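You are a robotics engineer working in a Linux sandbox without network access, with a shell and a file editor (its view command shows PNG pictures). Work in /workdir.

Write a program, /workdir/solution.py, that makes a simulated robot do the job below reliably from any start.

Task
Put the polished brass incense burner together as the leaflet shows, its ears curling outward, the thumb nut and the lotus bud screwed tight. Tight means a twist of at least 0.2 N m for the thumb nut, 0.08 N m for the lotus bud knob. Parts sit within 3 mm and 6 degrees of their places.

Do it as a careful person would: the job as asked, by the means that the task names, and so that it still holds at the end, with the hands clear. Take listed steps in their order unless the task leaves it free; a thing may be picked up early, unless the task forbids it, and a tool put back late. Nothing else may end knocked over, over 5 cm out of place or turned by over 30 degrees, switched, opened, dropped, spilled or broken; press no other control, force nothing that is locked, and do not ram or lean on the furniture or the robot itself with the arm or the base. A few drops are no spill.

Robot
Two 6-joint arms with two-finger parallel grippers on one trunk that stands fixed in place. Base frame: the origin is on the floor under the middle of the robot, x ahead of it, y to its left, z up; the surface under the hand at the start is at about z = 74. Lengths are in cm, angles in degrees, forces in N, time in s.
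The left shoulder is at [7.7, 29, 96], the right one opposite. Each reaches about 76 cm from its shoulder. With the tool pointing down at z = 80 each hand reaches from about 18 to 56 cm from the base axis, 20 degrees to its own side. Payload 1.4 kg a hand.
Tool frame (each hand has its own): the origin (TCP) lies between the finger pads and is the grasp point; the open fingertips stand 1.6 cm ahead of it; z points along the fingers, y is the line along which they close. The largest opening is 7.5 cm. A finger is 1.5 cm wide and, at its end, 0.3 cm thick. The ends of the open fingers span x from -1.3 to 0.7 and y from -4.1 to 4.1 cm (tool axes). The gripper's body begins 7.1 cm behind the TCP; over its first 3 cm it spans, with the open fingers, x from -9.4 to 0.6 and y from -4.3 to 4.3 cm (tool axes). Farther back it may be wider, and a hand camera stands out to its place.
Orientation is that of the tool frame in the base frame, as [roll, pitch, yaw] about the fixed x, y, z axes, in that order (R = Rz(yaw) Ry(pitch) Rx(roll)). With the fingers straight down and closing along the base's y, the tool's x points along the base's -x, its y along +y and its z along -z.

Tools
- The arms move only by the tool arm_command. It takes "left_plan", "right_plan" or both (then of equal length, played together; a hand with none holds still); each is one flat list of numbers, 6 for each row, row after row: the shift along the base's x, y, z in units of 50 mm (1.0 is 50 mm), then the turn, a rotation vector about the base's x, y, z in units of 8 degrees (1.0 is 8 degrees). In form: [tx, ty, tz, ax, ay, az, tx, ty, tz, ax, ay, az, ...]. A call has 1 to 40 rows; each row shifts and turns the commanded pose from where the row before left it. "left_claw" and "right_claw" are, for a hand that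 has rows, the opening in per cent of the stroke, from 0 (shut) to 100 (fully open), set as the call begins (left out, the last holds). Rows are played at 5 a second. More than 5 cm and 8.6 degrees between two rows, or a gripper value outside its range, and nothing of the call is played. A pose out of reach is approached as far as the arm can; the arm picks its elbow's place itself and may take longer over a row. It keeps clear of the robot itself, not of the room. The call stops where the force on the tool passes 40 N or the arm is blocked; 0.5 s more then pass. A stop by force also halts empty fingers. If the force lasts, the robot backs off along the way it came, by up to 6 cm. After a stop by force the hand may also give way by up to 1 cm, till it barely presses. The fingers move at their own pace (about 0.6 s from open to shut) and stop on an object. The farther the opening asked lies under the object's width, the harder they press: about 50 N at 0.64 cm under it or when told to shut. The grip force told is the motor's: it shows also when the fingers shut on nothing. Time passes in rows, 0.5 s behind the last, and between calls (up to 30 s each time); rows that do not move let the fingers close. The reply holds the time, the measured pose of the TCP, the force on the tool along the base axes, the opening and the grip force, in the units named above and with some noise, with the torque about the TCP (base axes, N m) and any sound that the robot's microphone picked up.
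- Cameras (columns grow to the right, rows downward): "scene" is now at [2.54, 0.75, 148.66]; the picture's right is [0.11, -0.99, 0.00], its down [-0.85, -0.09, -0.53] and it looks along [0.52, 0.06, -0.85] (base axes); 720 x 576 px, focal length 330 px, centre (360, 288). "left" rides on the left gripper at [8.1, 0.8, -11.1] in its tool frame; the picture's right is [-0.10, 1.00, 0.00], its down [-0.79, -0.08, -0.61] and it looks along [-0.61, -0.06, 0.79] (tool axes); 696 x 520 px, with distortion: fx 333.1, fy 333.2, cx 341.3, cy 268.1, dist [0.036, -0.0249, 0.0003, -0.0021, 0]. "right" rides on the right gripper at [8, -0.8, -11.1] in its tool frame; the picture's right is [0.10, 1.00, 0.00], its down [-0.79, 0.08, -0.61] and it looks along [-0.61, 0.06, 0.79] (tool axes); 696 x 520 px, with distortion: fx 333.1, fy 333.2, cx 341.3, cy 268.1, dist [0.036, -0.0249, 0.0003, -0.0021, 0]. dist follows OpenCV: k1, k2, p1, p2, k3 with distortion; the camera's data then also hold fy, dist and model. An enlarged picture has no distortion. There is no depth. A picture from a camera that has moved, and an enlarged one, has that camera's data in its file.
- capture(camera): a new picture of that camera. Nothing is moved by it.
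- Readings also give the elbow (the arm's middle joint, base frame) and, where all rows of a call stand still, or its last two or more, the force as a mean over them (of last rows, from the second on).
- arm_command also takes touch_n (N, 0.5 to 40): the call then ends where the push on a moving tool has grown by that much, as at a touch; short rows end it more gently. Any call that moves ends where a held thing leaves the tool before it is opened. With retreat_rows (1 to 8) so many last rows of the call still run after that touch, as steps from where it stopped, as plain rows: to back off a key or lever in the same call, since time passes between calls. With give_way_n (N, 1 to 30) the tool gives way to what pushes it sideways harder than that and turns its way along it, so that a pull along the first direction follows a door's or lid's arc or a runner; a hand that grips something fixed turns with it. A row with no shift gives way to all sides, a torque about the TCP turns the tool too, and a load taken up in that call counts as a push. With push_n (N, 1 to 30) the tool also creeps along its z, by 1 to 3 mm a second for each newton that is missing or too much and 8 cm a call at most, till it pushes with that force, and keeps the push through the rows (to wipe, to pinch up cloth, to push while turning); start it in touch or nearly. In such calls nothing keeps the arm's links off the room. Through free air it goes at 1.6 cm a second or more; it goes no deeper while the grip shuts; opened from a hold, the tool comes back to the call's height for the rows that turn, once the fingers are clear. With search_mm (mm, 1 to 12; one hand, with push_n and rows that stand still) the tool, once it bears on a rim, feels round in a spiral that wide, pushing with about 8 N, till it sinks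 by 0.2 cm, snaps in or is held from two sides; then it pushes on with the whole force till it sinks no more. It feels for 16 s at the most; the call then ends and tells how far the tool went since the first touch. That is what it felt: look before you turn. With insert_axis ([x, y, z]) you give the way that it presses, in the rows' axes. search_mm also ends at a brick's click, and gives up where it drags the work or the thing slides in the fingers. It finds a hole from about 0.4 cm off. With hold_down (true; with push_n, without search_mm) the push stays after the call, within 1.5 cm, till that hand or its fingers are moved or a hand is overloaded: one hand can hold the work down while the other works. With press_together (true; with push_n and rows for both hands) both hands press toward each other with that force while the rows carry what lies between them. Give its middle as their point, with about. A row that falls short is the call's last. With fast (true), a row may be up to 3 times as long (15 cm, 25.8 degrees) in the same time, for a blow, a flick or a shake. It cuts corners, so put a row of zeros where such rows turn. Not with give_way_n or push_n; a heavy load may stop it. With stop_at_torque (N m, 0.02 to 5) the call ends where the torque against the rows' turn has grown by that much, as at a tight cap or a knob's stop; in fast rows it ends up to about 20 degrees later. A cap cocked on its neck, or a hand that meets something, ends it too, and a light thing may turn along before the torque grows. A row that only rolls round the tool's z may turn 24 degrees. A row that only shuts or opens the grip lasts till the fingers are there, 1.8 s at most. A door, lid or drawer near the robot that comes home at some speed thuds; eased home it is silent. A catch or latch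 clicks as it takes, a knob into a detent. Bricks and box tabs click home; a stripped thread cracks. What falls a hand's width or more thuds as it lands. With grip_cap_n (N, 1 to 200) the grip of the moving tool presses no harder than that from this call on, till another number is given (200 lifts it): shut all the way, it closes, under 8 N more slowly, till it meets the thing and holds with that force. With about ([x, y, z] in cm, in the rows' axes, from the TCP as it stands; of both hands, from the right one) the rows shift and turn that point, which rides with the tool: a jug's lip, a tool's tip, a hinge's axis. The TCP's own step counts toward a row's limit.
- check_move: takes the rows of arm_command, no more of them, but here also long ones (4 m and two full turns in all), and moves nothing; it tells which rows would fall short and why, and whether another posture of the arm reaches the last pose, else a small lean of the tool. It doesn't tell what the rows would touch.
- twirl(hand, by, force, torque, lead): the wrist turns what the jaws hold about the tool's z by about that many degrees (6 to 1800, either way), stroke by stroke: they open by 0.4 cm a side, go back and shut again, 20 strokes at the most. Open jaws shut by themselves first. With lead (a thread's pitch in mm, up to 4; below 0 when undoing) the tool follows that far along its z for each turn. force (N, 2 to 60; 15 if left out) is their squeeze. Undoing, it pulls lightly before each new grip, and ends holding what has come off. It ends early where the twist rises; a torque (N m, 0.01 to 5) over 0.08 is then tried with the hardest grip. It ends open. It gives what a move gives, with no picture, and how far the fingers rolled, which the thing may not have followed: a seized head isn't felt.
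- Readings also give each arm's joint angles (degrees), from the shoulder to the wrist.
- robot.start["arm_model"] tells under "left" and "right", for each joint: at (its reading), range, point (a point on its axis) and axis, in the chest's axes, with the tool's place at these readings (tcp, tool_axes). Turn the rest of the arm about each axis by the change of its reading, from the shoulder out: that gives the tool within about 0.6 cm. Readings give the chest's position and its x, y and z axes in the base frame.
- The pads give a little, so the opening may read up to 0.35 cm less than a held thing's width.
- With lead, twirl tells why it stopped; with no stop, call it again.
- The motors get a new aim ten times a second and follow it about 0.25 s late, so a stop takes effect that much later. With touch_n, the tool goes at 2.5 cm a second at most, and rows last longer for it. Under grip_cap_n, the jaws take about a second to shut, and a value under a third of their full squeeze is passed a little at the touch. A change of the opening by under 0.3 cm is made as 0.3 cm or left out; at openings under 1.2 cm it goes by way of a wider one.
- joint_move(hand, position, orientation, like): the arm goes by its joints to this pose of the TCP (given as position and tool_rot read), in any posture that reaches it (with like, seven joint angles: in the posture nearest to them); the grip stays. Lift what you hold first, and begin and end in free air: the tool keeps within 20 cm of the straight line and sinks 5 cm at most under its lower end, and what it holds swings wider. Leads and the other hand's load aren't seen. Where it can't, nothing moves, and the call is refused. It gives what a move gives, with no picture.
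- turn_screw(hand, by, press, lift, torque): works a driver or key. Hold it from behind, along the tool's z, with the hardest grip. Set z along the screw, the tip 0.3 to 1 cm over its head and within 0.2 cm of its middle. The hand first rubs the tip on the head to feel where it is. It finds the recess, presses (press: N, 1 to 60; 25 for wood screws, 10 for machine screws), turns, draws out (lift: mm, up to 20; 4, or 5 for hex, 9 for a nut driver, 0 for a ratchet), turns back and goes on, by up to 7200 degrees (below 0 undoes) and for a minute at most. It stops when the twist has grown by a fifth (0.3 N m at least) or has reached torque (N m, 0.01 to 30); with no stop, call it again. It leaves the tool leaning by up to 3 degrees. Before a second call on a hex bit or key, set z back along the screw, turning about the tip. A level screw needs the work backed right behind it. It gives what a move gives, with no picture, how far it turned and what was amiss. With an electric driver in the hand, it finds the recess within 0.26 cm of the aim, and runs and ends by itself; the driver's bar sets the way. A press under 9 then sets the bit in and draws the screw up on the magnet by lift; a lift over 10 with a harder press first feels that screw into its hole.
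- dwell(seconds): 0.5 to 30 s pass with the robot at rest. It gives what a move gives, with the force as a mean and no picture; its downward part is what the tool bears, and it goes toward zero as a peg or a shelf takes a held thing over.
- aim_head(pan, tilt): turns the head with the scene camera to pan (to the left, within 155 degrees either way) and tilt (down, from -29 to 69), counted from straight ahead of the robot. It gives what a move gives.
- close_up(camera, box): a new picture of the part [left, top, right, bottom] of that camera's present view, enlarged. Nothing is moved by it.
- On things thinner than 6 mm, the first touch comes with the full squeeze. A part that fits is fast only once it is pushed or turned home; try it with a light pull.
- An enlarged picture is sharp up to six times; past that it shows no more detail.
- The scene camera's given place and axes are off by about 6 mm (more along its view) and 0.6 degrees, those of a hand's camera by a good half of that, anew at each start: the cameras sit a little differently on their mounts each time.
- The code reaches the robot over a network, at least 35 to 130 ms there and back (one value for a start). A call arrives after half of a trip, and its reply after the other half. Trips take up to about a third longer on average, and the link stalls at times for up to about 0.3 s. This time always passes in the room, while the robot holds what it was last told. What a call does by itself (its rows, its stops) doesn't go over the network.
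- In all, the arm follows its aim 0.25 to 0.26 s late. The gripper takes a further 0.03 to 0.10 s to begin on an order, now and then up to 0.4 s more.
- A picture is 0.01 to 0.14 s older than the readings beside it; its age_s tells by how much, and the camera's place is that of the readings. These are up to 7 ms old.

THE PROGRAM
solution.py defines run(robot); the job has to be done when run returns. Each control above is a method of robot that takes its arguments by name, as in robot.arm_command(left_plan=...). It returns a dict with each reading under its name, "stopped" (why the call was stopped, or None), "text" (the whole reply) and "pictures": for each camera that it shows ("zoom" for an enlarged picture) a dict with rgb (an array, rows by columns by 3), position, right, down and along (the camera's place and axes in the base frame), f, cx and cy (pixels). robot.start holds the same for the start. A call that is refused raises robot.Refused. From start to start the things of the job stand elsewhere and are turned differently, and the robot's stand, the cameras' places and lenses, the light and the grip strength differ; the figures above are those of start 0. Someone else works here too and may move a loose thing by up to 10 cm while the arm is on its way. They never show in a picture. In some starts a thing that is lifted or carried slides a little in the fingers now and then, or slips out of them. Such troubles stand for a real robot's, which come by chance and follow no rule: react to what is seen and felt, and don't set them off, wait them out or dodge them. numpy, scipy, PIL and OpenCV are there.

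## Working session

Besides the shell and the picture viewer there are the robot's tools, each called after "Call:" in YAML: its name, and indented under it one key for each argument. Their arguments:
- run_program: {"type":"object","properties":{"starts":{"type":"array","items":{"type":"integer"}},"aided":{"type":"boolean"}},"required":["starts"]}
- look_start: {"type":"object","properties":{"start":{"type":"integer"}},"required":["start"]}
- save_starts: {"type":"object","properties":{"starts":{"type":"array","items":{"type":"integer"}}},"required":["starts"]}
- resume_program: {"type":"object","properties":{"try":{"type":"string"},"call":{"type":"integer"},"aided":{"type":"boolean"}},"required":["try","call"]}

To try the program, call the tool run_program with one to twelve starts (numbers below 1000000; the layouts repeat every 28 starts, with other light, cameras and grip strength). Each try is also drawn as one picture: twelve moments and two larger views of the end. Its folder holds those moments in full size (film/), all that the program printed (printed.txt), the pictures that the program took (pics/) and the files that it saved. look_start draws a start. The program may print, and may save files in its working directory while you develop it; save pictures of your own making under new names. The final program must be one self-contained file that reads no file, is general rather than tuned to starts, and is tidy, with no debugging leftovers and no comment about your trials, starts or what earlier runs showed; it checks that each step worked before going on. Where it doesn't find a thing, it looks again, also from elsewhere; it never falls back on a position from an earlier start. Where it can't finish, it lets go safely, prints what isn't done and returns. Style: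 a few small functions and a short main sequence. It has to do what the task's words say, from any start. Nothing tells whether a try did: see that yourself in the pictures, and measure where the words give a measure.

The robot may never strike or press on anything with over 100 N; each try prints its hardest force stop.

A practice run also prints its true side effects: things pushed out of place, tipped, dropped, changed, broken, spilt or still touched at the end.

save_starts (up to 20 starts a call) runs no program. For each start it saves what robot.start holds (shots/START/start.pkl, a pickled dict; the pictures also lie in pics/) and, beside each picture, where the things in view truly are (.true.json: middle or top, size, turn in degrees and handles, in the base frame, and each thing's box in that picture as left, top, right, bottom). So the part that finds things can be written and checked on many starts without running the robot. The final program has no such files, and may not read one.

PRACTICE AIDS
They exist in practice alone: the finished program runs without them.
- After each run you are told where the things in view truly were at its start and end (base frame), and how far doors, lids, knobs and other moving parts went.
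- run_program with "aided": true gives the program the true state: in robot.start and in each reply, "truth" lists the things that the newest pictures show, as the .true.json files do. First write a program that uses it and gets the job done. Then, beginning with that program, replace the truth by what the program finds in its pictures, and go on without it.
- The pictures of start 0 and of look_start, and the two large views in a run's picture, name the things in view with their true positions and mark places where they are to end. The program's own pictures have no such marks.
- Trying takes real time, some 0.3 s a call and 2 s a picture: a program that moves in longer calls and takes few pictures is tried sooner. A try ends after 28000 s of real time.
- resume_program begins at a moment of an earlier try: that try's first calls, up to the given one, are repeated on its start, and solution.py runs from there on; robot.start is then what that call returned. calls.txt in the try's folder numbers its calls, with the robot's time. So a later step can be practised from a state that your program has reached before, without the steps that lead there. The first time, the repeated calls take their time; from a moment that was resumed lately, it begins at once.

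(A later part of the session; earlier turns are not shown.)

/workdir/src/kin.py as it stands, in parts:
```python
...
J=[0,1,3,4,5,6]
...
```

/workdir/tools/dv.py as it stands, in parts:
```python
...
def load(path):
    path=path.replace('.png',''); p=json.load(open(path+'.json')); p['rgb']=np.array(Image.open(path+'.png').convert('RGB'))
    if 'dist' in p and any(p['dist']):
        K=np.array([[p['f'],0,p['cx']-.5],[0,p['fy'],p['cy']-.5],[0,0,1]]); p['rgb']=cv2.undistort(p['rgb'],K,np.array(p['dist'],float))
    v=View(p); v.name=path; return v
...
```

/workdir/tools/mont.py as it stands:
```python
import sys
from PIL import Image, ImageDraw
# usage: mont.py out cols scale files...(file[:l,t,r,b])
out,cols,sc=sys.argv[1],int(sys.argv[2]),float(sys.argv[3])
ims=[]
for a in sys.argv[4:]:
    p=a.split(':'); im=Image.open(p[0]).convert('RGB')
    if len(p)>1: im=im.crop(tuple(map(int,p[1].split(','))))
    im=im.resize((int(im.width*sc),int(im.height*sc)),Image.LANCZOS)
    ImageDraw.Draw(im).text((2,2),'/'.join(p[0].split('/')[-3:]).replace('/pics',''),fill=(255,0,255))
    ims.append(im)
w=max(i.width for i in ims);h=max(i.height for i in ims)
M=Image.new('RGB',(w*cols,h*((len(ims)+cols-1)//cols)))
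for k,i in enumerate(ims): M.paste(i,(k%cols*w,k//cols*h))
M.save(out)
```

```bash
mkdir -p /workdir/old && cd /workdir && cp -r src old/ && cp -r tools old/ && cat > src/a_geo.py <<'EOF'
"""Puts the brass incense burner together with two soft arms and their cameras.

Every part is known by its shape. Its pose comes from matching the shape's edges to pictures, first of the head camera
and then of the hand cameras, which also tell where the hands truly are. Lengths are in cm, poses are 4 x 4 matrices.
"""
import cv2
import numpy as np
from scipy.spatial import cKDTree
from scipy.spatial.transform import Rotation as Rot

X, Y, Z = np.eye(3)
DOWN = np.diag([-1.0, 1.0, -1.0])


def pose(place=(0, 0, 0), rotation=np.eye(3)):
    T = np.eye(4)
    T[:3, :3], T[:3, 3] = rotation, place
    return T


def turn(axis, degrees):
    return Rot.from_rotvec(unit(axis) * np.radians(degrees)).as_matrix()


def unit(v):
    return v / (np.linalg.norm(v, axis=-1, keepdims=True) + 1e-12)


def apply(T, points):
    return np.asarray(points, float) @ T[:3, :3].T + T[:3, 3]


def nudged(T, step):
    """T shifted by step[:3] and turned about its own origin by the rotation vector step[3:] (radians)."""
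    return pose(T[:3, 3] + step[:3], Rot.from_rotvec(step[3:]).as_matrix() @ T[:3, :3])


def difference(A, B):
    """The step that takes pose A to pose B."""
    return np.r_[B[:3, 3] - A[:3, 3], Rot.from_matrix(B[:3, :3] @ A[:3, :3].T).as_rotvec()]


def raised(T, height):
    return pose(height * Z) @ T


inv = np.linalg.inv
norm = np.linalg.norm
EOF
cat > src/d_arm.py <<'EOF'


class Linkage:
    """An arm's geometry. Its angles (radians): heading, shoulder, elbow, wrist pitch, wrist yaw and roll."""

    def __init__(self, start, side):
        model = start["arm_model"][side]
        p, axis = np.array(model["point"]) + start["chest position"], np.array(model["axis"][6])
        hub = p[6] + axis * ((p[5] - p[6]) @ axis)
        tool = pose(np.add(model["tcp"], start["chest position"]), np.transpose(model["tool_axes"]))
        self.base, self.hub = np.r_[p[0, :2], p[1, 2]], apply(inv(tool), hub)
        self.lengths = norm(np.diff([self.base, p[1], p[3], p[4], hub], axis=0), axis=1)

    def tool(self, q):
        T = pose(self.base)
        for axis, angle, link in zip((Z, Y, Y, Y, X, Z), q, (*np.array([X, Z, Z, Z]) * self.lengths[:, None], 0 * Z, -self.hub)):
            T = T @ pose(rotation=turn(axis, np.degrees(angle))) @ pose(link)
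        return T

    def angles(self, T):
        """The angles for one pose or for a stack of them."""
        offset, upper, fore, wrist = self.lengths
        x, y, z = np.moveaxis(T[..., :3, :3] @ self.hub + T[..., :3, 3] - self.base, -1, 0)
        heading = np.arctan2(y, x)
        facing = Rot.from_rotvec(heading[..., None] * Z).inv() * Rot.from_matrix(T[..., :3, :3])
        pitch, yaw, roll = np.moveaxis(facing.as_euler("YXZ"), -1, 0)
        pitch = pitch % (2 * np.pi)
        r, z = np.hypot(x, y) - offset - wrist * np.sin(pitch), z - wrist * np.cos(pitch)
        elbow = np.arccos(np.clip((r * r + z * z - upper ** 2 - fore ** 2) / (2 * upper * fore), -1, 1))
        shoulder = np.arctan2(r, z) - np.arctan2(fore * np.sin(elbow), upper + fore * np.cos(elbow))
        return np.stack([heading, shoulder, elbow, pitch - shoulder - elbow, yaw, roll], -1)

    def jacobian(self, q):
        T = self.tool(q)
        return np.array([difference(T, self.tool(q + 1e-4 * e)) / 1e-4 for e in np.eye(6)]).T
EOF
cat > /tmp/t.py <<'EOF'
import pickle
exec(open('/workdir/src/a_geo.py').read()); exec(open('/workdir/src/d_arm.py').read())
np.set_printoptions(suppress=True,precision=2,linewidth=200)
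s=pickle.load(open('/workdir/shots/3/start.pkl','rb'))
def readpose(r,s): return pose(r[s+'_position'],Rot.from_euler('xyz',r[s+'_tool_rot'],degrees=True).as_matrix())
for side in('left','right'):
    L=Linkage(s,side); T=readpose(s,side); q=L.angles(T); print(L.lengths,L.hub,np.degrees(q),s[side+'_joint angles'],difference(T,L.tool(q)))
for x,y in((28.5,-3),(28,-6),(27,-8),(30,-8),(28,0),(27,-4)):
  for z in (88,95):
    az=np.degrees(np.arctan2(y+30,x-6))
    print(x,y,z,[np.degrees(L.angles(pose([x,y,z],turn(Z,az+r)@DOWN))).round() for r in(0,60,100)])
EOF
python3 /tmp/t.py
```

```text
[ 2.   26.4  25.22  7.4 ] [ -4.4    0.   -16.63] [-6.88 12.87 75.27 91.46 -0.05 -6.68] [6.9, 12.9, 0.0, 89.0, 77.7, 90.1, 6.7] [ 0. -0.  0. -0. -0.  0.]
[ 2.   26.4  25.22  7.39] [ -4.41  -0.   -16.63] [-23.61   5.9   84.13  89.9    0.95 -23.22] [-23.6, 5.9, 0.0, 97.9, 76.1, 91.0, -23.1] [ 0. -0.  0. -0. -0.  0.]
28.5 -3 88 [array([50., 30., 76., 74.,  0., -0.]), array([ 56.,  26.,  82.,  72.,   0., -54.]), array([ 57.,  20.,  90.,  70.,   0., -93.])]
28.5 -3 95 [array([50., 28., 63., 89.,  0., -0.]), array([ 56.,  23.,  70.,  87.,   0., -54.]), array([ 57.,  17.,  79.,  85.,   0., -93.])]
28 -6 88 [array([47., 25., 84., 72.,  0., -0.]), array([ 54.,  21.,  90.,  70.,   0., -54.]), array([ 55.,  15.,  97.,  68.,   0., -92.])]
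28 -6 95 [array([47., 22., 72., 87.,  0., -0.]), array([ 54.,  17.,  78.,  85.,   0., -54.]), array([ 55.,  11.,  86.,  83.,   0., -92.])]
27 -8 88 [array([46., 20., 90., 70.,  0., -0.]), array([ 53.,  16.,  95.,  68.,   0., -53.]), array([ 55.,  10., 103.,  67.,   0., -92.])]
27 -8 95 [array([46., 17., 78., 85.,  0., -0.]), array([ 53.,  13.,  84.,  84.,   0., -53.]), array([ 55.,   6.,  91.,  83.,   0., -92.])]
30 -8 88 [array([43., 25., 84., 72.,  0., -0.]), array([ 49.,  21.,  90.,  70.,   0., -54.]), array([ 50.,  15.,  97.,  68.,   0., -92.])]
30 -8 95 [array([43., 22., 72., 87.,  0., -0.]), array([ 49.,  17.,  78.,  85.,   0., -54.]), array([ 50.,  11.,  86.,  83.,   0., -92.])]
28 0 88 [array([54., 35., 68., 77.,  0., -0.]), array([ 59.,  30.,  75.,  74.,   0., -54.]), array([ 61.,  24.,  85.,  71.,   0., -93.])]
28 0 95 [array([54., 33., 55., 92.,  0., -0.]), array([ 59.,  28.,  63.,  89.,   0., -54.]), array([ 61.,  21.,  73.,  86.,   0., -93.])]
27 -4 88 [array([51., 26., 81., 72.,  0., -0.]), array([ 57.,  22.,  87.,  71.,   0., -54.]), array([ 59.,  16.,  95.,  68.,   0., -92.])]
27 -4 95 [array([51., 24., 69., 87.,  0., -0.]), array([ 57.,  19.,  75.,  86.,   0., -54.]), array([ 59.,  13.,  83.,  84.,   0., -92.])]
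```

```bash
cd /workdir && cat > /tmp/e.py <<'EOF'
import pickle
np.set_printoptions(suppress=True,precision=2,linewidth=200)
def readpose(r,s): return pose(r[s+'_position'],Rot.from_euler('xyz',r[s+'_tool_rot'],degrees=True).as_matrix())
class H:
    def __init__(s,robot,side):
        s.r=robot; s.s=side; s.L=Linkage(robot.start,side); s.aim=s.L.angles(readpose(robot.start,side))
    def play(s,qs,**k):
        T=[s.L.tool(q) for q in [s.aim,*qs]]
        rows=np.array([difference(a,b) for a,b in zip(T,T[1:])])/np.r_[[5]*3,[np.radians(8)]*3]
        s.last=s.r.arm_command(**{s.s+'_plan':rows.ravel().tolist()},**k); s.aim=qs[-1]; s.q=s.L.angles(readpose(s.last,s.s)); return s.last
    def path(s,q):
        d=difference(s.L.tool(s.aim),s.L.tool(q)); n=int(max(norm(d[:3])/3,np.degrees(norm(d[3:]))/6))+2
        return [s.aim+(q-s.aim)*t for t in np.linspace(0,1,n+1)[1:]]
def aimed(p,yaw=0,tilt=0): return pose(p,turn(Z,yaw)@turn(Y,-tilt)@DOWN)
def snap(robot,p,P,w):
    d=np.array(P)-p['position']; z=d@p['along']
    u=p['cx']+p['f']*(d@p['right'])/z; v=p['cy']+p['f']*(d@p['down'])/z
    Hh,W=p['rgb'].shape[:2]; w=w/2*p['f']/z; h=w*Hh/W
    u=np.clip(u,w,W-w); v=np.clip(v,h,Hh-h)
    return robot.close_up(camera='scene',box=[int(u-w),int(v-h),int(u+w),int(v+h)])
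def run(robot):
    A=[H(robot,s) for s in('left','right')]; log=[]
    for h,sg in zip(A,(1,-1)):
        h.play(h.path(h.L.angles(aimed([26,sg*44,98],sg*30,0))))
    robot.aim_head(pan=0,tilt=58); r=robot.capture(camera='scene'); p=r['pictures']['scene']; log.append(r)
    for y in(-23,5,33): log.append(snap(robot,p,[43,y,75],54))
    for h in A: log.append(robot.close_up(camera=h.s,box=[191,170,491,394]))
    pickle.dump(log,open('log.pkl','wb'))
    rng=np.random.default_rng(0); b=np.radians([.3,.7,.6,.45,.5,.5]); sg=np.array([1,1,-1,1,1,1]); out=[]
    pats={'old':np.radians([1.4,-1.2,1,-.85,.7,-.55,.4,-.25,0])[:,None]*sg,
      'scaled':np.array([2.4,-2.1,1.8,-1.55,1.3,-1.05,.8,-.55,.3,0])[:,None]*sg*b,
      'small':np.array([1.7,-1.5,1.3,-1.15,1,-.85,.7,-.55,0])[:,None]*sg*b}
    h=A[int(robot.start['left_position'][0]*100)%2]; s=1 if h.s=='left' else -1
    for name,pat in pats.items():
        e=[];e0=[]
        for i in range(5):
            q=h.L.angles(aimed(np.array([30,s*5,90])+rng.uniform(-1.5,1.5,3),-s*45+rng.uniform(-4,4),10+rng.uniform(-3,3))); q[4]+=rng.uniform(-.05,.05)
            if name=='old' or i==0:
                r=h.play(h.path(q)); out.append((h.aim,h.q,h.L.jacobian(h.q),r[h.s+'_ft_force'],r[h.s+'_torque'])); e0.append(h.q-q)
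                r=h.play(list(q+pat))
            else: r=h.play(h.path(q)+list(q+pat))
            e.append(np.r_[np.degrees(h.q-q),10*difference(h.L.tool(q),h.L.tool(h.q))[:3]])
        if name=='old': print('band',np.degrees(np.ptp(e0,axis=0))/2)
        print(name,'sd',np.std(e,0),'mean',np.mean(e,0))
    pickle.dump(out,open('out.pkl','wb'))
EOF
cat src/a_geo.py src/d_arm.py /tmp/e.py > solution.py
```

```text
(no output)
```

Call:
run_program:
  starts: [0,1,2,3,4,5,6,7,8,9,10,11]
  aided: true

```text
start 0: the program ran to its end; ended at 57 s after 31 calls; force stops 0; side effects: none; picture: runs/009_start0/film.png
truly, at the start (base frame, cm): brass plinth middle [52.0, 9.6, 79.0], turned -109.0 degrees; burner stem middle [35.3, 36.2, 76.4], turned -44.0 degrees; burner bowl middle [54.5, 43.6, 78.1], turned -156.0 degrees; burner ear middle [57.2, -10.1, 78.3], turned 90.0 degrees; burner ear middle [57.2, -19.9, 78.3], turned -90.0 degrees; pierced burner lid middle [42.3, -10.9, 77.6], turned -60.0 degrees; thumb nut middle [50.5, -22.5, 76.3], turned -90.0 degrees; lotus bud knob middle [59.1, -32.1, 75.4], turned 91.0 degrees; long red lacquer board middle [49.3, 33.6, 74.4], turned -86.0 degrees; square red lacquer board middle [51.0, -15.0, 75.3], turned -90.0 degrees
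truly, at the end (base frame, cm): brass plinth middle [52.0, 9.6, 79.0], turned -109.0 degrees; burner stem middle [35.3, 36.2, 76.4], turned -44.0 degrees; burner bowl middle [54.5, 43.6, 78.1], turned -156.0 degrees; burner ear middle [57.2, -10.1, 78.3], turned 90.0 degrees; burner ear middle [57.2, -19.9, 78.3], turned -90.0 degrees; pierced burner lid middle [42.3, -10.9, 77.6], turned -60.0 degrees; thumb nut middle [50.5, -22.5, 76.3], turned -90.0 degrees; lotus bud knob middle [59.1, -32.1, 75.4], turned 91.0 degrees; square red lacquer board middle [51.0, -15.0, 75.3], turned -90.0 degrees; long red lacquer board middle [49.3, 33.6, 74.4], turned -86.0 degrees; incense burner leaflet middle [73.7, 0.9, 87.3], turned -92.0 degrees
band [0.27 0.89 0.65 0.67 0.53 0.51]
old sd [0.14 0.1  0.16 0.08 0.11 0.15 0.94 0.82 0.74] mean [ 0.1   0.28  0.03  0.06  0.05  0.03 -0.84 -0.16 -1.75]
scaled sd [0.05 0.14 0.12 0.11 0.09 0.05 0.31 0.41 0.67] mean [ 0.03  0.29 -0.01  0.08 -0.06 -0.08 -0.64 -0.25 -1.61]
small sd [0.09 0.11 0.11 0.06 0.1  0.12 0.63 0.37 1.08] mean [ 0.05  0.04  0.12  0.03 -0.16 -0.   -1.1  -0.03 -0.75]

start 1: the program ran to its end; ended at 58 s after 31 calls; force stops 0; side effects: none; picture: runs/009_start1/film.png
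truly, at the start (base frame, cm): brass plinth middle [53.5, 15.9, 79.0], turned -62.0 degrees; burner stem middle [37.9, 34.5, 76.8], turned 35.0 degrees; burner bowl middle [53.7, 47.5, 78.1], turned 81.0 degrees; burner ear middle [57.2, -5.1, 78.3], turned 90.0 degrees; burner ear middle [57.2, -14.9, 78.3], turned -90.0 degrees; pierced burner lid middle [45.1, -4.5, 77.6], turned 76.0 degrees; thumb nut middle [50.5, -17.5, 76.3], turned -90.0 degrees; lotus bud knob middle [42.0, -13.9, 76.1], turned -122.0 degrees; long red lacquer board middle [49.2, 38.0, 74.4], turned -93.0 degrees; square red lacquer board middle [51.0, -10.0, 75.3], turned -90.0 degrees; incense burner leaflet middle [76.4, 8.2, 87.3], turned -91.0 degrees
truly, at the end (base frame, cm): brass plinth middle [53.5, 15.9, 79.0], turned -62.0 degrees; burner stem middle [37.9, 34.5, 76.8], turned 35.0 degrees; burner bowl middle [53.7, 47.5, 78.1], turned 81.0 degrees; burner ear middle [57.2, -5.1, 78.3], turned 90.0 degrees; burner ear middle [57.2, -14.9, 78.3], turned -90.0 degrees; pierced burner lid middle [45.1, -4.5, 77.6], turned 76.0 degrees; thumb nut middle [50.5, -17.5, 76.3], turned -90.0 degrees; lotus bud knob middle [42.0, -13.9, 76.1], turned -122.0 degrees; square red lacquer board middle [51.0, -10.0, 75.3], turned -90.0 degrees; long red lacquer board middle [49.2, 38.0, 74.4], turned -93.0 degrees
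band [0.4  0.78 0.5  0.68 0.56 0.5 ]
old sd [0.06 0.1  0.03 0.06 0.05 0.07 0.33 0.47 0.6 ] mean [-0.02  0.18  0.22 -0.19 -0.13 -0.07 -0.52 -0.28 -1.95]
scaled sd [0.03 0.09 0.05 0.12 0.05 0.05 0.34 0.19 0.62] mean [-0.01  0.31 -0.01  0.01 -0.07 -0.12 -0.26 -0.21 -1.73]
small sd [0.12 0.07 0.1  0.11 0.15 0.1  0.45 0.52 0.34] mean [-0.    0.07 -0.   -0.   -0.12  0.   -0.28  0.21 -0.39]

start 2: the program ran to its end; ended at 59 s after 31 calls; force stops 0; side effects: none; picture: runs/009_start2/film.png
truly, at the start (base frame, cm): brass plinth middle [52.8, 5.9, 79.0], turned -101.0 degrees; burner stem middle [37.3, 29.4, 76.4], turned 116.0 degrees; burner bowl middle [55.1, 31.6, 78.1], turned -93.0 degrees; burner ear middle [57.2, -10.1, 78.3], turned 90.0 degrees; burner ear middle [57.2, -19.9, 78.3], turned -90.0 degrees; pierced burner lid middle [47.0, -11.0, 77.6], turned -90.0 degrees; thumb nut middle [46.5, -32.4, 75.5], turned -25.0 degrees; lotus bud knob middle [44.6, -20.4, 76.1], turned 137.0 degrees; long red lacquer board middle [51.1, 31.8, 74.4], turned -93.0 degrees; square red lacquer board middle [51.0, -15.0, 75.3], turned -90.0 degrees
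truly, at the end (base frame, cm): brass plinth middle [52.8, 5.9, 79.0], turned -101.0 degrees; burner stem middle [37.3, 29.4, 76.4], turned 116.0 degrees; burner bowl middle [55.1, 31.6, 78.1], turned -93.0 degrees; burner ear middle [57.2, -10.1, 78.3], turned 90.0 degrees; burner ear middle [57.2, -19.9, 78.3], turned -90.0 degrees; pierced burner lid middle [47.0, -11.0, 77.6], turned -90.0 degrees; thumb nut middle [46.5, -32.4, 75.5], turned -25.0 degrees; lotus bud knob middle [44.6, -20.4, 76.1], turned 137.0 degrees; square red lacquer board middle [51.0, -15.0, 75.3], turned -90.0 degrees; long red lacquer board middle [51.1, 31.8, 74.4], turned -93.0 degrees
band [0.35 0.76 0.39 0.68 0.51 0.51]
old sd [0.06 0.13 0.11 0.12 0.05 0.08 0.4  0.52 0.36] mean [-0.03  0.39 -0.13  0.04  0.05 -0.02 -0.18 -0.34 -1.67]
scaled sd [0.03 0.12 0.12 0.07 0.05 0.05 0.52 0.58 0.35] mean [ 0.05  0.29 -0.08  0.04  0.03 -0.02  0.13  0.17 -1.31]
small sd [0.03 0.31 0.15 0.17 0.14 0.12 0.41 0.68 1.15] mean [-0.03  0.3  -0.12 -0.01  0.03 -0.04  0.05 -0.46 -1.19]

start 3: the program ran to its end; ended at 56 s after 31 calls; force stops 0; side effects: none; picture: runs/009_start3/film.png
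truly, at the start (base frame, cm): brass plinth middle [50.9, 17.2, 79.0], turned -81.0 degrees; burner stem middle [45.6, 47.6, 76.8], turned 18.0 degrees; burner bowl middle [57.5, 41.8, 78.1], turned -88.0 degrees; burner ear middle [57.2, -0.1, 78.3], turned 90.0 degrees; burner ear middle [57.2, -9.9, 78.3], turned -90.0 degrees; pierced burner lid middle [47.0, -1.0, 77.6], turned -90.0 degrees; thumb nut middle [50.1, -14.4, 76.3], turned 37.0 degrees; lotus bud knob middle [42.4, -10.4, 76.1], turned 44.0 degrees; long red lacquer board middle [53.5, 41.6, 74.4], turned -88.0 degrees; square red lacquer board middle [51.0, -5.0, 75.3], turned -90.0 degrees
truly, at the end (base frame, cm): brass plinth middle [50.9, 17.2, 79.0], turned -81.0 degrees; burner stem middle [45.6, 47.6, 76.8], turned 18.0 degrees; burner bowl middle [57.5, 41.8, 78.1], turned -88.0 degrees; burner ear middle [57.2, -0.1, 78.3], turned 90.0 degrees; burner ear middle [57.2, -9.9, 78.3], turned -90.0 degrees; pierced burner lid middle [47.0, -1.0, 77.6], turned -90.0 degrees; thumb nut middle [50.1, -14.4, 76.3], turned 37.0 degrees; lotus bud knob middle [42.4, -10.4, 76.1], turned 44.0 degrees; square red lacquer board middle [51.0, -5.0, 75.3], turned -90.0 degrees
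band [0.38 0.89 0.5  0.56 0.62 0.61]
old sd [0.05 0.09 0.08 0.11 0.08 0.05 0.32 0.21 0.65] mean [-0.03  0.18  0.05  0.02 -0.06 -0.18 -0.46  0.26 -1.23]
scaled sd [0.08 0.04 0.12 0.18 0.09 0.05 0.18 0.51 0.55] mean [ 0.    0.24  0.05 -0.01  0.   -0.15 -0.37  0.25 -1.55]
small sd [0.09 0.24 0.14 0.18 0.16 0.14 0.6  0.52 0.91] mean [-0.02  0.17  0.01 -0.09  0.01 -0.11 -0.06 -0.3  -0.97]

start 4: the program ran to its end; ended at 56 s after 31 calls; force stops 0; side effects: none; picture: runs/009_start4/film.png
truly, at the start (base frame, cm): brass plinth middle [51.9, 15.0, 79.0], turned -76.0 degrees; burner stem middle [41.4, 39.0, 76.8], turned -12.0 degrees; burner bowl middle [56.0, 37.3, 78.1], turned -91.0 degrees; burner ear middle [58.1, -5.4, 78.3], turned 86.0 degrees; burner ear middle [57.4, -15.2, 78.3], turned -94.0 degrees; pierced burner lid middle [45.5, -7.6, 77.6], turned -159.0 degrees; thumb nut middle [51.1, -18.2, 76.3], turned 178.0 degrees; lotus bud knob middle [42.4, -19.2, 76.1], turned -33.0 degrees; long red lacquer board middle [52.0, 37.4, 74.4], turned -91.0 degrees; square red lacquer board middle [51.6, -9.8, 75.3], turned -94.0 degrees; incense burner leaflet middle [75.5, 17.6, 87.3], turned -90.0 degrees
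truly, at the end (base frame, cm): brass plinth middle [51.9, 15.0, 79.0], turned -76.0 degrees; burner stem middle [41.4, 39.0, 76.8], turned -12.0 degrees; burner bowl middle [56.0, 37.3, 78.1], turned -91.0 degrees; burner ear middle [58.1, -5.4, 78.3], turned 86.0 degrees; burner ear middle [57.4, -15.2, 78.3], turned -94.0 degrees; pierced burner lid middle [45.5, -7.6, 77.6], turned -159.0 degrees; thumb nut middle [51.1, -18.2, 76.3], turned 178.0 degrees; lotus bud knob middle [42.4, -19.2, 76.1], turned -33.0 degrees; square red lacquer board middle [51.6, -9.8, 75.3], turned -94.0 degrees; long red lacquer board middle [52.0, 37.4, 74.4], turned -91.0 degrees
band [0.28 0.79 0.66 0.69 0.69 0.27]
old sd [0.06 0.12 0.11 0.07 0.08 0.14 0.3  0.62 0.76] mean [-0.02  0.24  0.09  0.06  0.07 -0.09 -0.4  -1.   -1.75]
scaled sd [0.04 0.09 0.06 0.15 0.03 0.07 0.31 0.43 0.48] mean [ 0.    0.2   0.21 -0.15 -0.07 -0.11 -0.6  -0.45 -2.07]
small sd [0.04 0.06 0.13 0.08 0.14 0.1  0.57 0.36 0.68] mean [ 0.04  0.23  0.04  0.01  0.06 -0.03 -0.4  -0.39 -1.51]

start 5: the program ran to its end; ended at 57 s after 31 calls; force stops 0; side effects: none; picture: runs/009_start5/film.png
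truly, at the start (base frame, cm): brass plinth middle [52.0, 7.9, 79.0], turned -77.0 degrees; burner stem middle [36.8, 36.2, 76.0], turned 172.0 degrees; burner bowl middle [56.2, 30.2, 78.1], turned -93.0 degrees; burner ear middle [57.3, -10.7, 78.3], turned 87.0 degrees; burner ear middle [56.8, -20.6, 78.3], turned -93.0 degrees; pierced burner lid middle [42.6, -9.1, 77.6], turned -126.0 degrees; thumb nut middle [52.9, -20.1, 76.3], turned 123.0 degrees; lotus bud knob middle [45.0, -20.5, 76.1], turned 33.0 degrees; long red lacquer board middle [52.2, 30.5, 74.4], turned -93.0 degrees; square red lacquer board middle [50.8, -15.3, 75.3], turned -93.0 degrees
truly, at the end (base frame, cm): brass plinth middle [52.0, 7.9, 79.0], turned -77.0 degrees; burner stem middle [36.8, 36.2, 76.0], turned 172.0 degrees; burner bowl middle [56.2, 30.2, 78.1], turned -93.0 degrees; burner ear middle [57.3, -10.7, 78.3], turned 87.0 degrees; burner ear middle [56.8, -20.6, 78.3], turned -93.0 degrees; pierced burner lid middle [42.6, -9.1, 77.6], turned -126.0 degrees; thumb nut middle [52.9, -20.1, 76.3], turned 123.0 degrees; lotus bud knob middle [45.0, -20.5, 76.1], turned 33.0 degrees; square red lacquer board middle [50.8, -15.3, 75.3], turned -93.0 degrees; long red lacquer board middle [52.2, 30.5, 74.4], turned -93.0 degrees
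band [0.47 0.97 0.57 0.94 0.61 0.62]
old sd [0.08 0.27 0.15 0.04 0.08 0.14 0.61 0.88 1.25] mean [ 0.    0.33  0.02  0.03 -0.05 -0.05 -0.32  0.5  -1.99]
scaled sd [0.08 0.15 0.26 0.14 0.07 0.16 0.67 0.7  1.04] mean [ 0.    0.28  0.06 -0.07  0.04 -0.11 -0.32  0.09 -1.84]
small sd [0.07 0.28 0.15 0.19 0.06 0.11 0.4  0.5  1.13] mean [-0.13  0.14  0.01  0.08  0.01 -0.08 -1.01 -0.2  -0.81]

start 6: the program ran to its end; ended at 58 s after 31 calls; force stops 0; side effects: none; picture: runs/009_start6/film.png
truly, at the start (base frame, cm): brass plinth middle [51.2, 2.9, 79.0], turned -80.0 degrees; burner stem middle [42.1, 22.7, 76.8], turned -162.0 degrees; burner bowl middle [61.4, 28.6, 78.1], turned 1.0 degrees; burner ear middle [57.2, -20.1, 78.3], turned 90.0 degrees; burner ear middle [57.2, -29.9, 78.3], turned -90.0 degrees; pierced burner lid middle [43.0, -22.7, 77.6], turned -87.0 degrees; thumb nut middle [50.5, -32.5, 76.3], turned -90.0 degrees; lotus bud knob middle [46.0, -35.0, 76.1], turned 168.0 degrees; long red lacquer board middle [52.2, 23.7, 74.4], turned -88.0 degrees; square red lacquer board middle [51.0, -25.0, 75.3], turned -90.0 degrees
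truly, at the end (base frame, cm): brass plinth middle [51.2, 2.9, 79.0], turned -80.0 degrees; burner stem middle [42.1, 22.7, 76.8], turned -162.0 degrees; burner bowl middle [61.4, 28.6, 78.1], turned 1.0 degrees; burner ear middle [57.2, -20.1, 78.3], turned 90.0 degrees; burner ear middle [57.2, -29.9, 78.3], turned -90.0 degrees; pierced burner lid middle [43.0, -22.7, 77.6], turned -87.0 degrees; thumb nut middle [50.5, -32.5, 76.3], turned -90.0 degrees; lotus bud knob middle [46.0, -35.0, 76.1], turned 168.0 degrees; long red lacquer board middle [52.2, 23.7, 74.4], turned -88.0 degrees; square red lacquer board middle [51.0, -25.0, 75.3], turned -90.0 degrees
band [0.43 0.87 1.12 0.9  0.5  0.45]
old sd [0.07 0.15 0.2  0.07 0.08 0.09 0.89 0.64 0.98] mean [ 0.02  0.35  0.06 -0.03  0.03  0.05 -0.32  0.48 -2.29]
scaled sd [0.06 0.15 0.17 0.2  0.06 0.16 0.66 0.28 0.96] mean [-0.05  0.25  0.04 -0.03  0.01 -0.18 -0.59 -0.09 -1.55]
small sd [0.1  0.17 0.16 0.17 0.12 0.07 0.53 0.41 0.51] mean [-0.13  0.26 -0.05  0.06  0.05 -0.03 -0.88 -0.46 -1.23]

start 7: the program ran to its end; ended at 57 s after 31 calls; force stops 0; side effects: none; picture: runs/009_start7/film.png
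truly, at the start (base frame, cm): brass plinth middle [51.9, 15.0, 79.0], turned -78.0 degrees; burner stem middle [43.4, 41.5, 76.8], turned 32.0 degrees; burner ear middle [59.4, -6.0, 78.3], turned 89.0 degrees; burner ear middle [59.3, -15.8, 78.3], turned -91.0 degrees; pierced burner lid middle [49.2, -6.8, 77.6], turned -91.0 degrees; thumb nut middle [54.0, -17.6, 76.3], turned -47.0 degrees; lotus bud knob middle [47.9, -16.2, 76.1], turned -125.0 degrees; long red lacquer board middle [51.7, 37.8, 74.4], turned -88.0 degrees
truly, at the end (base frame, cm): brass plinth middle [51.9, 15.0, 79.0], turned -78.0 degrees; burner stem middle [43.4, 41.5, 76.8], turned 32.0 degrees; burner bowl middle [64.3, 44.4, 77.8], turned -167.0 degrees; burner ear middle [59.4, -6.0, 78.3], turned 89.0 degrees; burner ear middle [59.3, -15.8, 78.3], turned -91.0 degrees; pierced burner lid middle [49.2, -6.8, 77.6], turned -91.0 degrees; thumb nut middle [54.0, -17.6, 76.3], turned -47.0 degrees; lotus bud knob middle [47.9, -16.2, 76.1], turned -125.0 degrees; square red lacquer board middle [53.2, -10.9, 75.3], turned -91.0 degrees; long red lacquer board middle [51.7, 37.8, 74.4], turned -88.0 degrees
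band [0.32 1.03 1.09 0.84 0.58 0.59]
old sd [0.13 0.15 0.11 0.14 0.11 0.11 0.74 0.47 0.69] mean [-0.    0.19  0.1  -0.04 -0.06 -0.03 -0.5  -0.32 -1.51]
scaled sd [0.08 0.15 0.1  0.08 0.03 0.12 0.53 0.53 0.52] mean [-0.02  0.19  0.09 -0.03 -0.12 -0.09 -0.5  -0.27 -1.43]
small sd [0.04 0.17 0.14 0.09 0.06 0.08 0.67 0.43 0.74] mean [ 0.    0.04  0.16 -0.04 -0.16 -0.07 -0.81 -0.24 -0.95]

start 8: the program ran to its end; ended at 57 s after 31 calls; force stops 0; side effects: none; picture: runs/009_start8/film.png
truly, at the start (base frame, cm): brass plinth middle [52.5, 2.8, 79.0], turned -111.0 degrees; burner stem middle [40.5, 32.6, 76.8], turned -5.0 degrees; burner bowl middle [54.2, 34.3, 78.1], turned 9.0 degrees; burner ear middle [57.4, -14.7, 78.3], turned 92.0 degrees; burner ear middle [57.7, -24.6, 78.3], turned -88.0 degrees; pierced burner lid middle [41.7, -14.7, 77.6], turned 151.0 degrees; thumb nut middle [45.5, -28.3, 76.3], turned -33.0 degrees; lotus bud knob middle [51.7, -20.7, 76.2], turned 86.0 degrees; long red lacquer board middle [49.3, 26.7, 74.4], turned -81.0 degrees; square red lacquer board middle [51.3, -19.8, 75.3], turned -88.0 degrees
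truly, at the end (base frame, cm): brass plinth middle [52.5, 2.8, 79.0], turned -111.0 degrees; burner stem middle [40.5, 32.6, 76.8], turned -5.0 degrees; burner bowl middle [54.2, 34.3, 78.1], turned 9.0 degrees; burner ear middle [57.4, -14.7, 78.3], turned 92.0 degrees; burner ear middle [57.7, -24.6, 78.3], turned -88.0 degrees; pierced burner lid middle [41.7, -14.7, 77.6], turned 151.0 degrees; thumb nut middle [45.5, -28.3, 76.3], turned -33.0 degrees; lotus bud knob middle [51.7, -20.7, 76.2], turned 86.0 degrees; long red lacquer board middle [49.3, 26.7, 74.4], turned -81.0 degrees; square red lacquer board middle [51.3, -19.8, 75.3], turned -88.0 degrees; incense burner leaflet middle [74.6, 1.0, 87.3], turned -91.0 degrees
band [0.3  1.   0.82 0.93 0.69 0.52]
old sd [0.08 0.11 0.1  0.13 0.04 0.12 0.4  0.46 0.88] mean [-0.1   0.22  0.01  0.03 -0.02 -0.09 -0.7  -0.12 -1.33]
scaled sd [0.08 0.14 0.09 0.07 0.06 0.15 0.33 0.61 0.47] mean [-0.07  0.25  0.05 -0.07 -0.08 -0.06 -0.33  0.03 -1.67]
small sd [0.09 0.2  0.08 0.13 0.2  0.11 0.61 0.57 0.99] mean [-0.08  0.23  0.01 -0.09  0.01 -0.06 -0.32 -0.46 -1.31]

start 9: the program ran to its end; ended at 56 s after 31 calls; force stops 0; side effects: none; picture: runs/009_start9/film.png
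truly, at the start (base frame, cm): brass plinth middle [53.6, 8.9, 79.0], turned -93.0 degrees; burner stem middle [41.7, 32.5, 76.8], turned -135.0 degrees; burner bowl middle [59.0, 26.7, 78.1], turned -87.0 degrees; burner ear middle [57.2, -10.1, 78.3], turned 90.0 degrees; burner ear middle [57.2, -19.9, 78.3], turned -90.0 degrees; pierced burner lid middle [42.2, -11.5, 77.6], turned -34.0 degrees; thumb nut middle [50.8, -21.1, 76.3], turned 180.0 degrees; lotus bud knob middle [53.4, -13.8, 76.1], turned -7.0 degrees; long red lacquer board middle [52.0, 32.5, 74.4], turned -90.0 degrees; square red lacquer board middle [51.0, -15.0, 75.3], turned -90.0 degrees
truly, at the end (base frame, cm): brass plinth middle [53.6, 8.9, 79.0], turned -93.0 degrees; burner stem middle [41.7, 32.5, 76.8], turned -135.0 degrees; burner bowl middle [59.0, 26.7, 78.1], turned -87.0 degrees; burner ear middle [57.2, -10.1, 78.3], turned 90.0 degrees; burner ear middle [57.2, -19.9, 78.3], turned -90.0 degrees; pierced burner lid middle [42.2, -11.5, 77.6], turned -34.0 degrees; thumb nut middle [50.8, -21.1, 76.3], turned 180.0 degrees; lotus bud knob middle [53.4, -13.8, 76.1], turned -7.0 degrees; square red lacquer board middle [51.0, -15.0, 75.3], turned -90.0 degrees; long red lacquer board middle [52.0, 32.5, 74.4], turned -90.0 degrees
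band [0.22 0.79 0.96 0.81 0.52 0.47]
old sd [0.06 0.08 0.08 0.11 0.08 0.1  0.15 0.15 0.63] mean [-0.01  0.25 -0.02  0.08 -0.04 -0.05 -0.4  -0.32 -1.33]
scaled sd [0.02 0.08 0.1  0.07 0.11 0.1  0.26 0.43 0.36] mean [-0.02  0.29 -0.04  0.1  -0.08 -0.07 -0.38 -0.35 -1.45]
small sd [0.09 0.12 0.16 0.11 0.09 0.07 0.27 0.67 0.48] mean [-0.01  0.17 -0.04  0.01 -0.18 -0.07 -0.3   0.23 -0.83]

start 10: the program ran to its end; ended at 59 s after 31 calls; force stops 0; side effects: none; picture: runs/009_start10/film.png
truly, at the start (base frame, cm): brass plinth middle [53.6, 13.4, 79.0], turned -94.0 degrees; burner stem middle [41.0, 37.1, 76.8], turned 158.0 degrees; burner bowl middle [56.5, 36.3, 78.1], turned -96.0 degrees; burner ear middle [57.2, -5.1, 78.3], turned 90.0 degrees; burner ear middle [57.2, -14.9, 78.3], turned -90.0 degrees; pierced burner lid middle [40.3, -5.7, 77.6], turned 174.0 degrees; thumb nut middle [52.4, -20.0, 76.3], turned -96.0 degrees; lotus bud knob middle [44.9, -20.4, 76.1], turned 176.0 degrees; square red lacquer board middle [51.0, -10.0, 75.3], turned -90.0 degrees
truly, at the end (base frame, cm): brass plinth middle [53.6, 13.4, 79.0], turned -94.0 degrees; burner stem middle [41.0, 37.1, 76.8], turned 158.0 degrees; burner bowl middle [56.5, 36.3, 78.1], turned -96.0 degrees; burner ear middle [57.2, -5.1, 78.3], turned 90.0 degrees; burner ear middle [57.2, -14.9, 78.3], turned -90.0 degrees; pierced burner lid middle [40.3, -5.7, 77.6], turned 174.0 degrees; thumb nut middle [52.4, -20.0, 76.3], turned -96.0 degrees; lotus bud knob middle [44.9, -20.4, 76.1], turned 176.0 degrees; square red lacquer board middle [51.0, -10.0, 75.3], turned -90.0 degrees; long red lacquer board middle [49.9, 37.3, 74.4], turned -90.0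 degrees
band [0.28 0.89 0.56 0.48 0.54 0.53]
old sd [0.06 0.15 0.11 0.07 0.09 0.07 0.39 0.41 0.57] mean [-0.02  0.29  0.07 -0.06 -0.02 -0.09 -0.42  0.2  -1.95]
scaled sd [0.08 0.09 0.06 0.1  0.07 0.04 0.44 0.22 0.64] mean [-0.02  0.24  0.08 -0.01  0.01 -0.09 -0.61  0.3  -1.72]
small sd [0.05 0.26 0.23 0.28 0.05 0.1  0.26 0.55 1.44] mean [ 0.01  0.32 -0.13  0.04 -0.02 -0.1   0.22 -0.11 -1.25]

start 11: the program ran to its end; ended at 57 s after 31 calls; force stops 0; side effects: none; picture: runs/009_start11/film.png
truly, at the start (base frame, cm): brass plinth middle [53.9, 2.4, 79.0], turned -82.0 degrees; burner stem middle [41.5, 33.7, 76.8], turned -73.0 degrees; burner bowl middle [55.8, 31.0, 78.1], turned -85.0 degrees; burner ear middle [57.2, -15.1, 78.3], turned 90.0 degrees; burner ear middle [57.2, -24.9, 78.3], turned -90.0 degrees; pierced burner lid middle [47.0, -16.0, 77.6], turned -90.0 degrees; thumb nut middle [51.9, -29.8, 76.3], turned -55.0 degrees; lotus bud knob middle [44.1, -24.2, 76.1], turned -13.0 degrees; long red lacquer board middle [51.2, 28.8, 74.4], turned -98.0 degrees; square red lacquer board middle [51.0, -20.0, 75.3], turned -90.0 degrees
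truly, at the end (base frame, cm): brass plinth middle [53.9, 2.4, 79.0], turned -82.0 degrees; burner stem middle [41.5, 33.7, 76.8], turned -73.0 degrees; burner bowl middle [55.8, 31.0, 78.1], turned -85.0 degrees; burner ear middle [57.2, -15.1, 78.3], turned 90.0 degrees; pierced burner lid middle [47.0, -16.0, 77.6], turned -90.0 degrees; thumb nut middle [51.9, -29.8, 76.3], turned -55.0 degrees; lotus bud knob middle [44.1, -24.2, 76.1], turned -13.0 degrees; square red lacquer board middle [51.0, -20.0, 75.3], turned -90.0 degrees; long red lacquer board middle [51.2, 28.8, 74.4], turned -98.0 degrees
band [0.22 0.79 0.77 0.85 0.74 0.62]
old sd [0.04 0.06 0.13 0.14 0.04 0.04 0.37 0.42 0.67] mean [ 0.1   0.09  0.19 -0.09  0.07 -0.09 -0.76 -0.3  -1.31]
scaled sd [0.05 0.13 0.06 0.05 0.1  0.08 0.33 0.33 0.54] mean [ 0.08  0.19  0.18 -0.15  0.08 -0.07 -0.48 -0.27 -1.85]
small sd [0.1  0.05 0.2  0.15 0.05 0.09 0.65 0.45 0.72] mean [ 0.12  0.03  0.11 -0.07  0.04  0.13 -0.76  0.26 -0.65]
```

```bash
ls /workdir/runs
```

```text
002_start0
003_start0
004_start13
005_start13
006_start13
007_start13
008_start13
009_start0
009_start1
009_start10
009_start11
009_start2
009_start3
009_start4
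009_start5
009_start6
009_start7
009_start8
009_start9
```

```bash
cd /workdir && cat > /tmp/t.py <<'EOF'
import pickle,numpy as np
np.set_printoptions(suppress=True,precision=2,linewidth=200)
E=[];Tq=[]
for n in range(12):
    o=pickle.load(open(f'/workdir/runs/009_start{n}/out.pkl','rb'))
    e=np.array([a-q for a,q,J,f,t in o]); tq=np.array([J[:3].T@f/100+J[3:].T@t for a,q,J,f,t in o])
    E.append(e-e.mean(0)); Tq.append(tq-tq.mean(0))
E=np.concatenate(E);Tq=np.concatenate(Tq)
print([(round(np.polyfit(E[:,j],Tq[:,j],1)[0],1),round(np.corrcoef(E[:,j],Tq[:,j])[0,1],2)) for j in range(6)])
EOF
python3 /tmp/t.py; ls runs/009_start0/pics | grep png | tr '\n' ' '; python3 tools/mont.py v/a.png 4 0.55 runs/009_start{0,2,7}/pics/00[4-7]*.png runs/009_start{0,2}/pics/00[89]*.png
```

```text
[(np.float64(-24.1), np.float64(-0.51)), (np.float64(-7.4), np.float64(-0.16)), (np.float64(-76.6), np.float64(-0.65)), (np.float64(14.5), np.float64(0.21)), (np.float64(-5.5), np.float64(-0.49)), (np.float64(-4.9), np.float64(-0.6))]
000_left.png 000_right.png 000_scene.png 005_scene.png 006_zoom.png 007_zoom.png 008_zoom.png 009_zoom.png 010_zoom.png 
```

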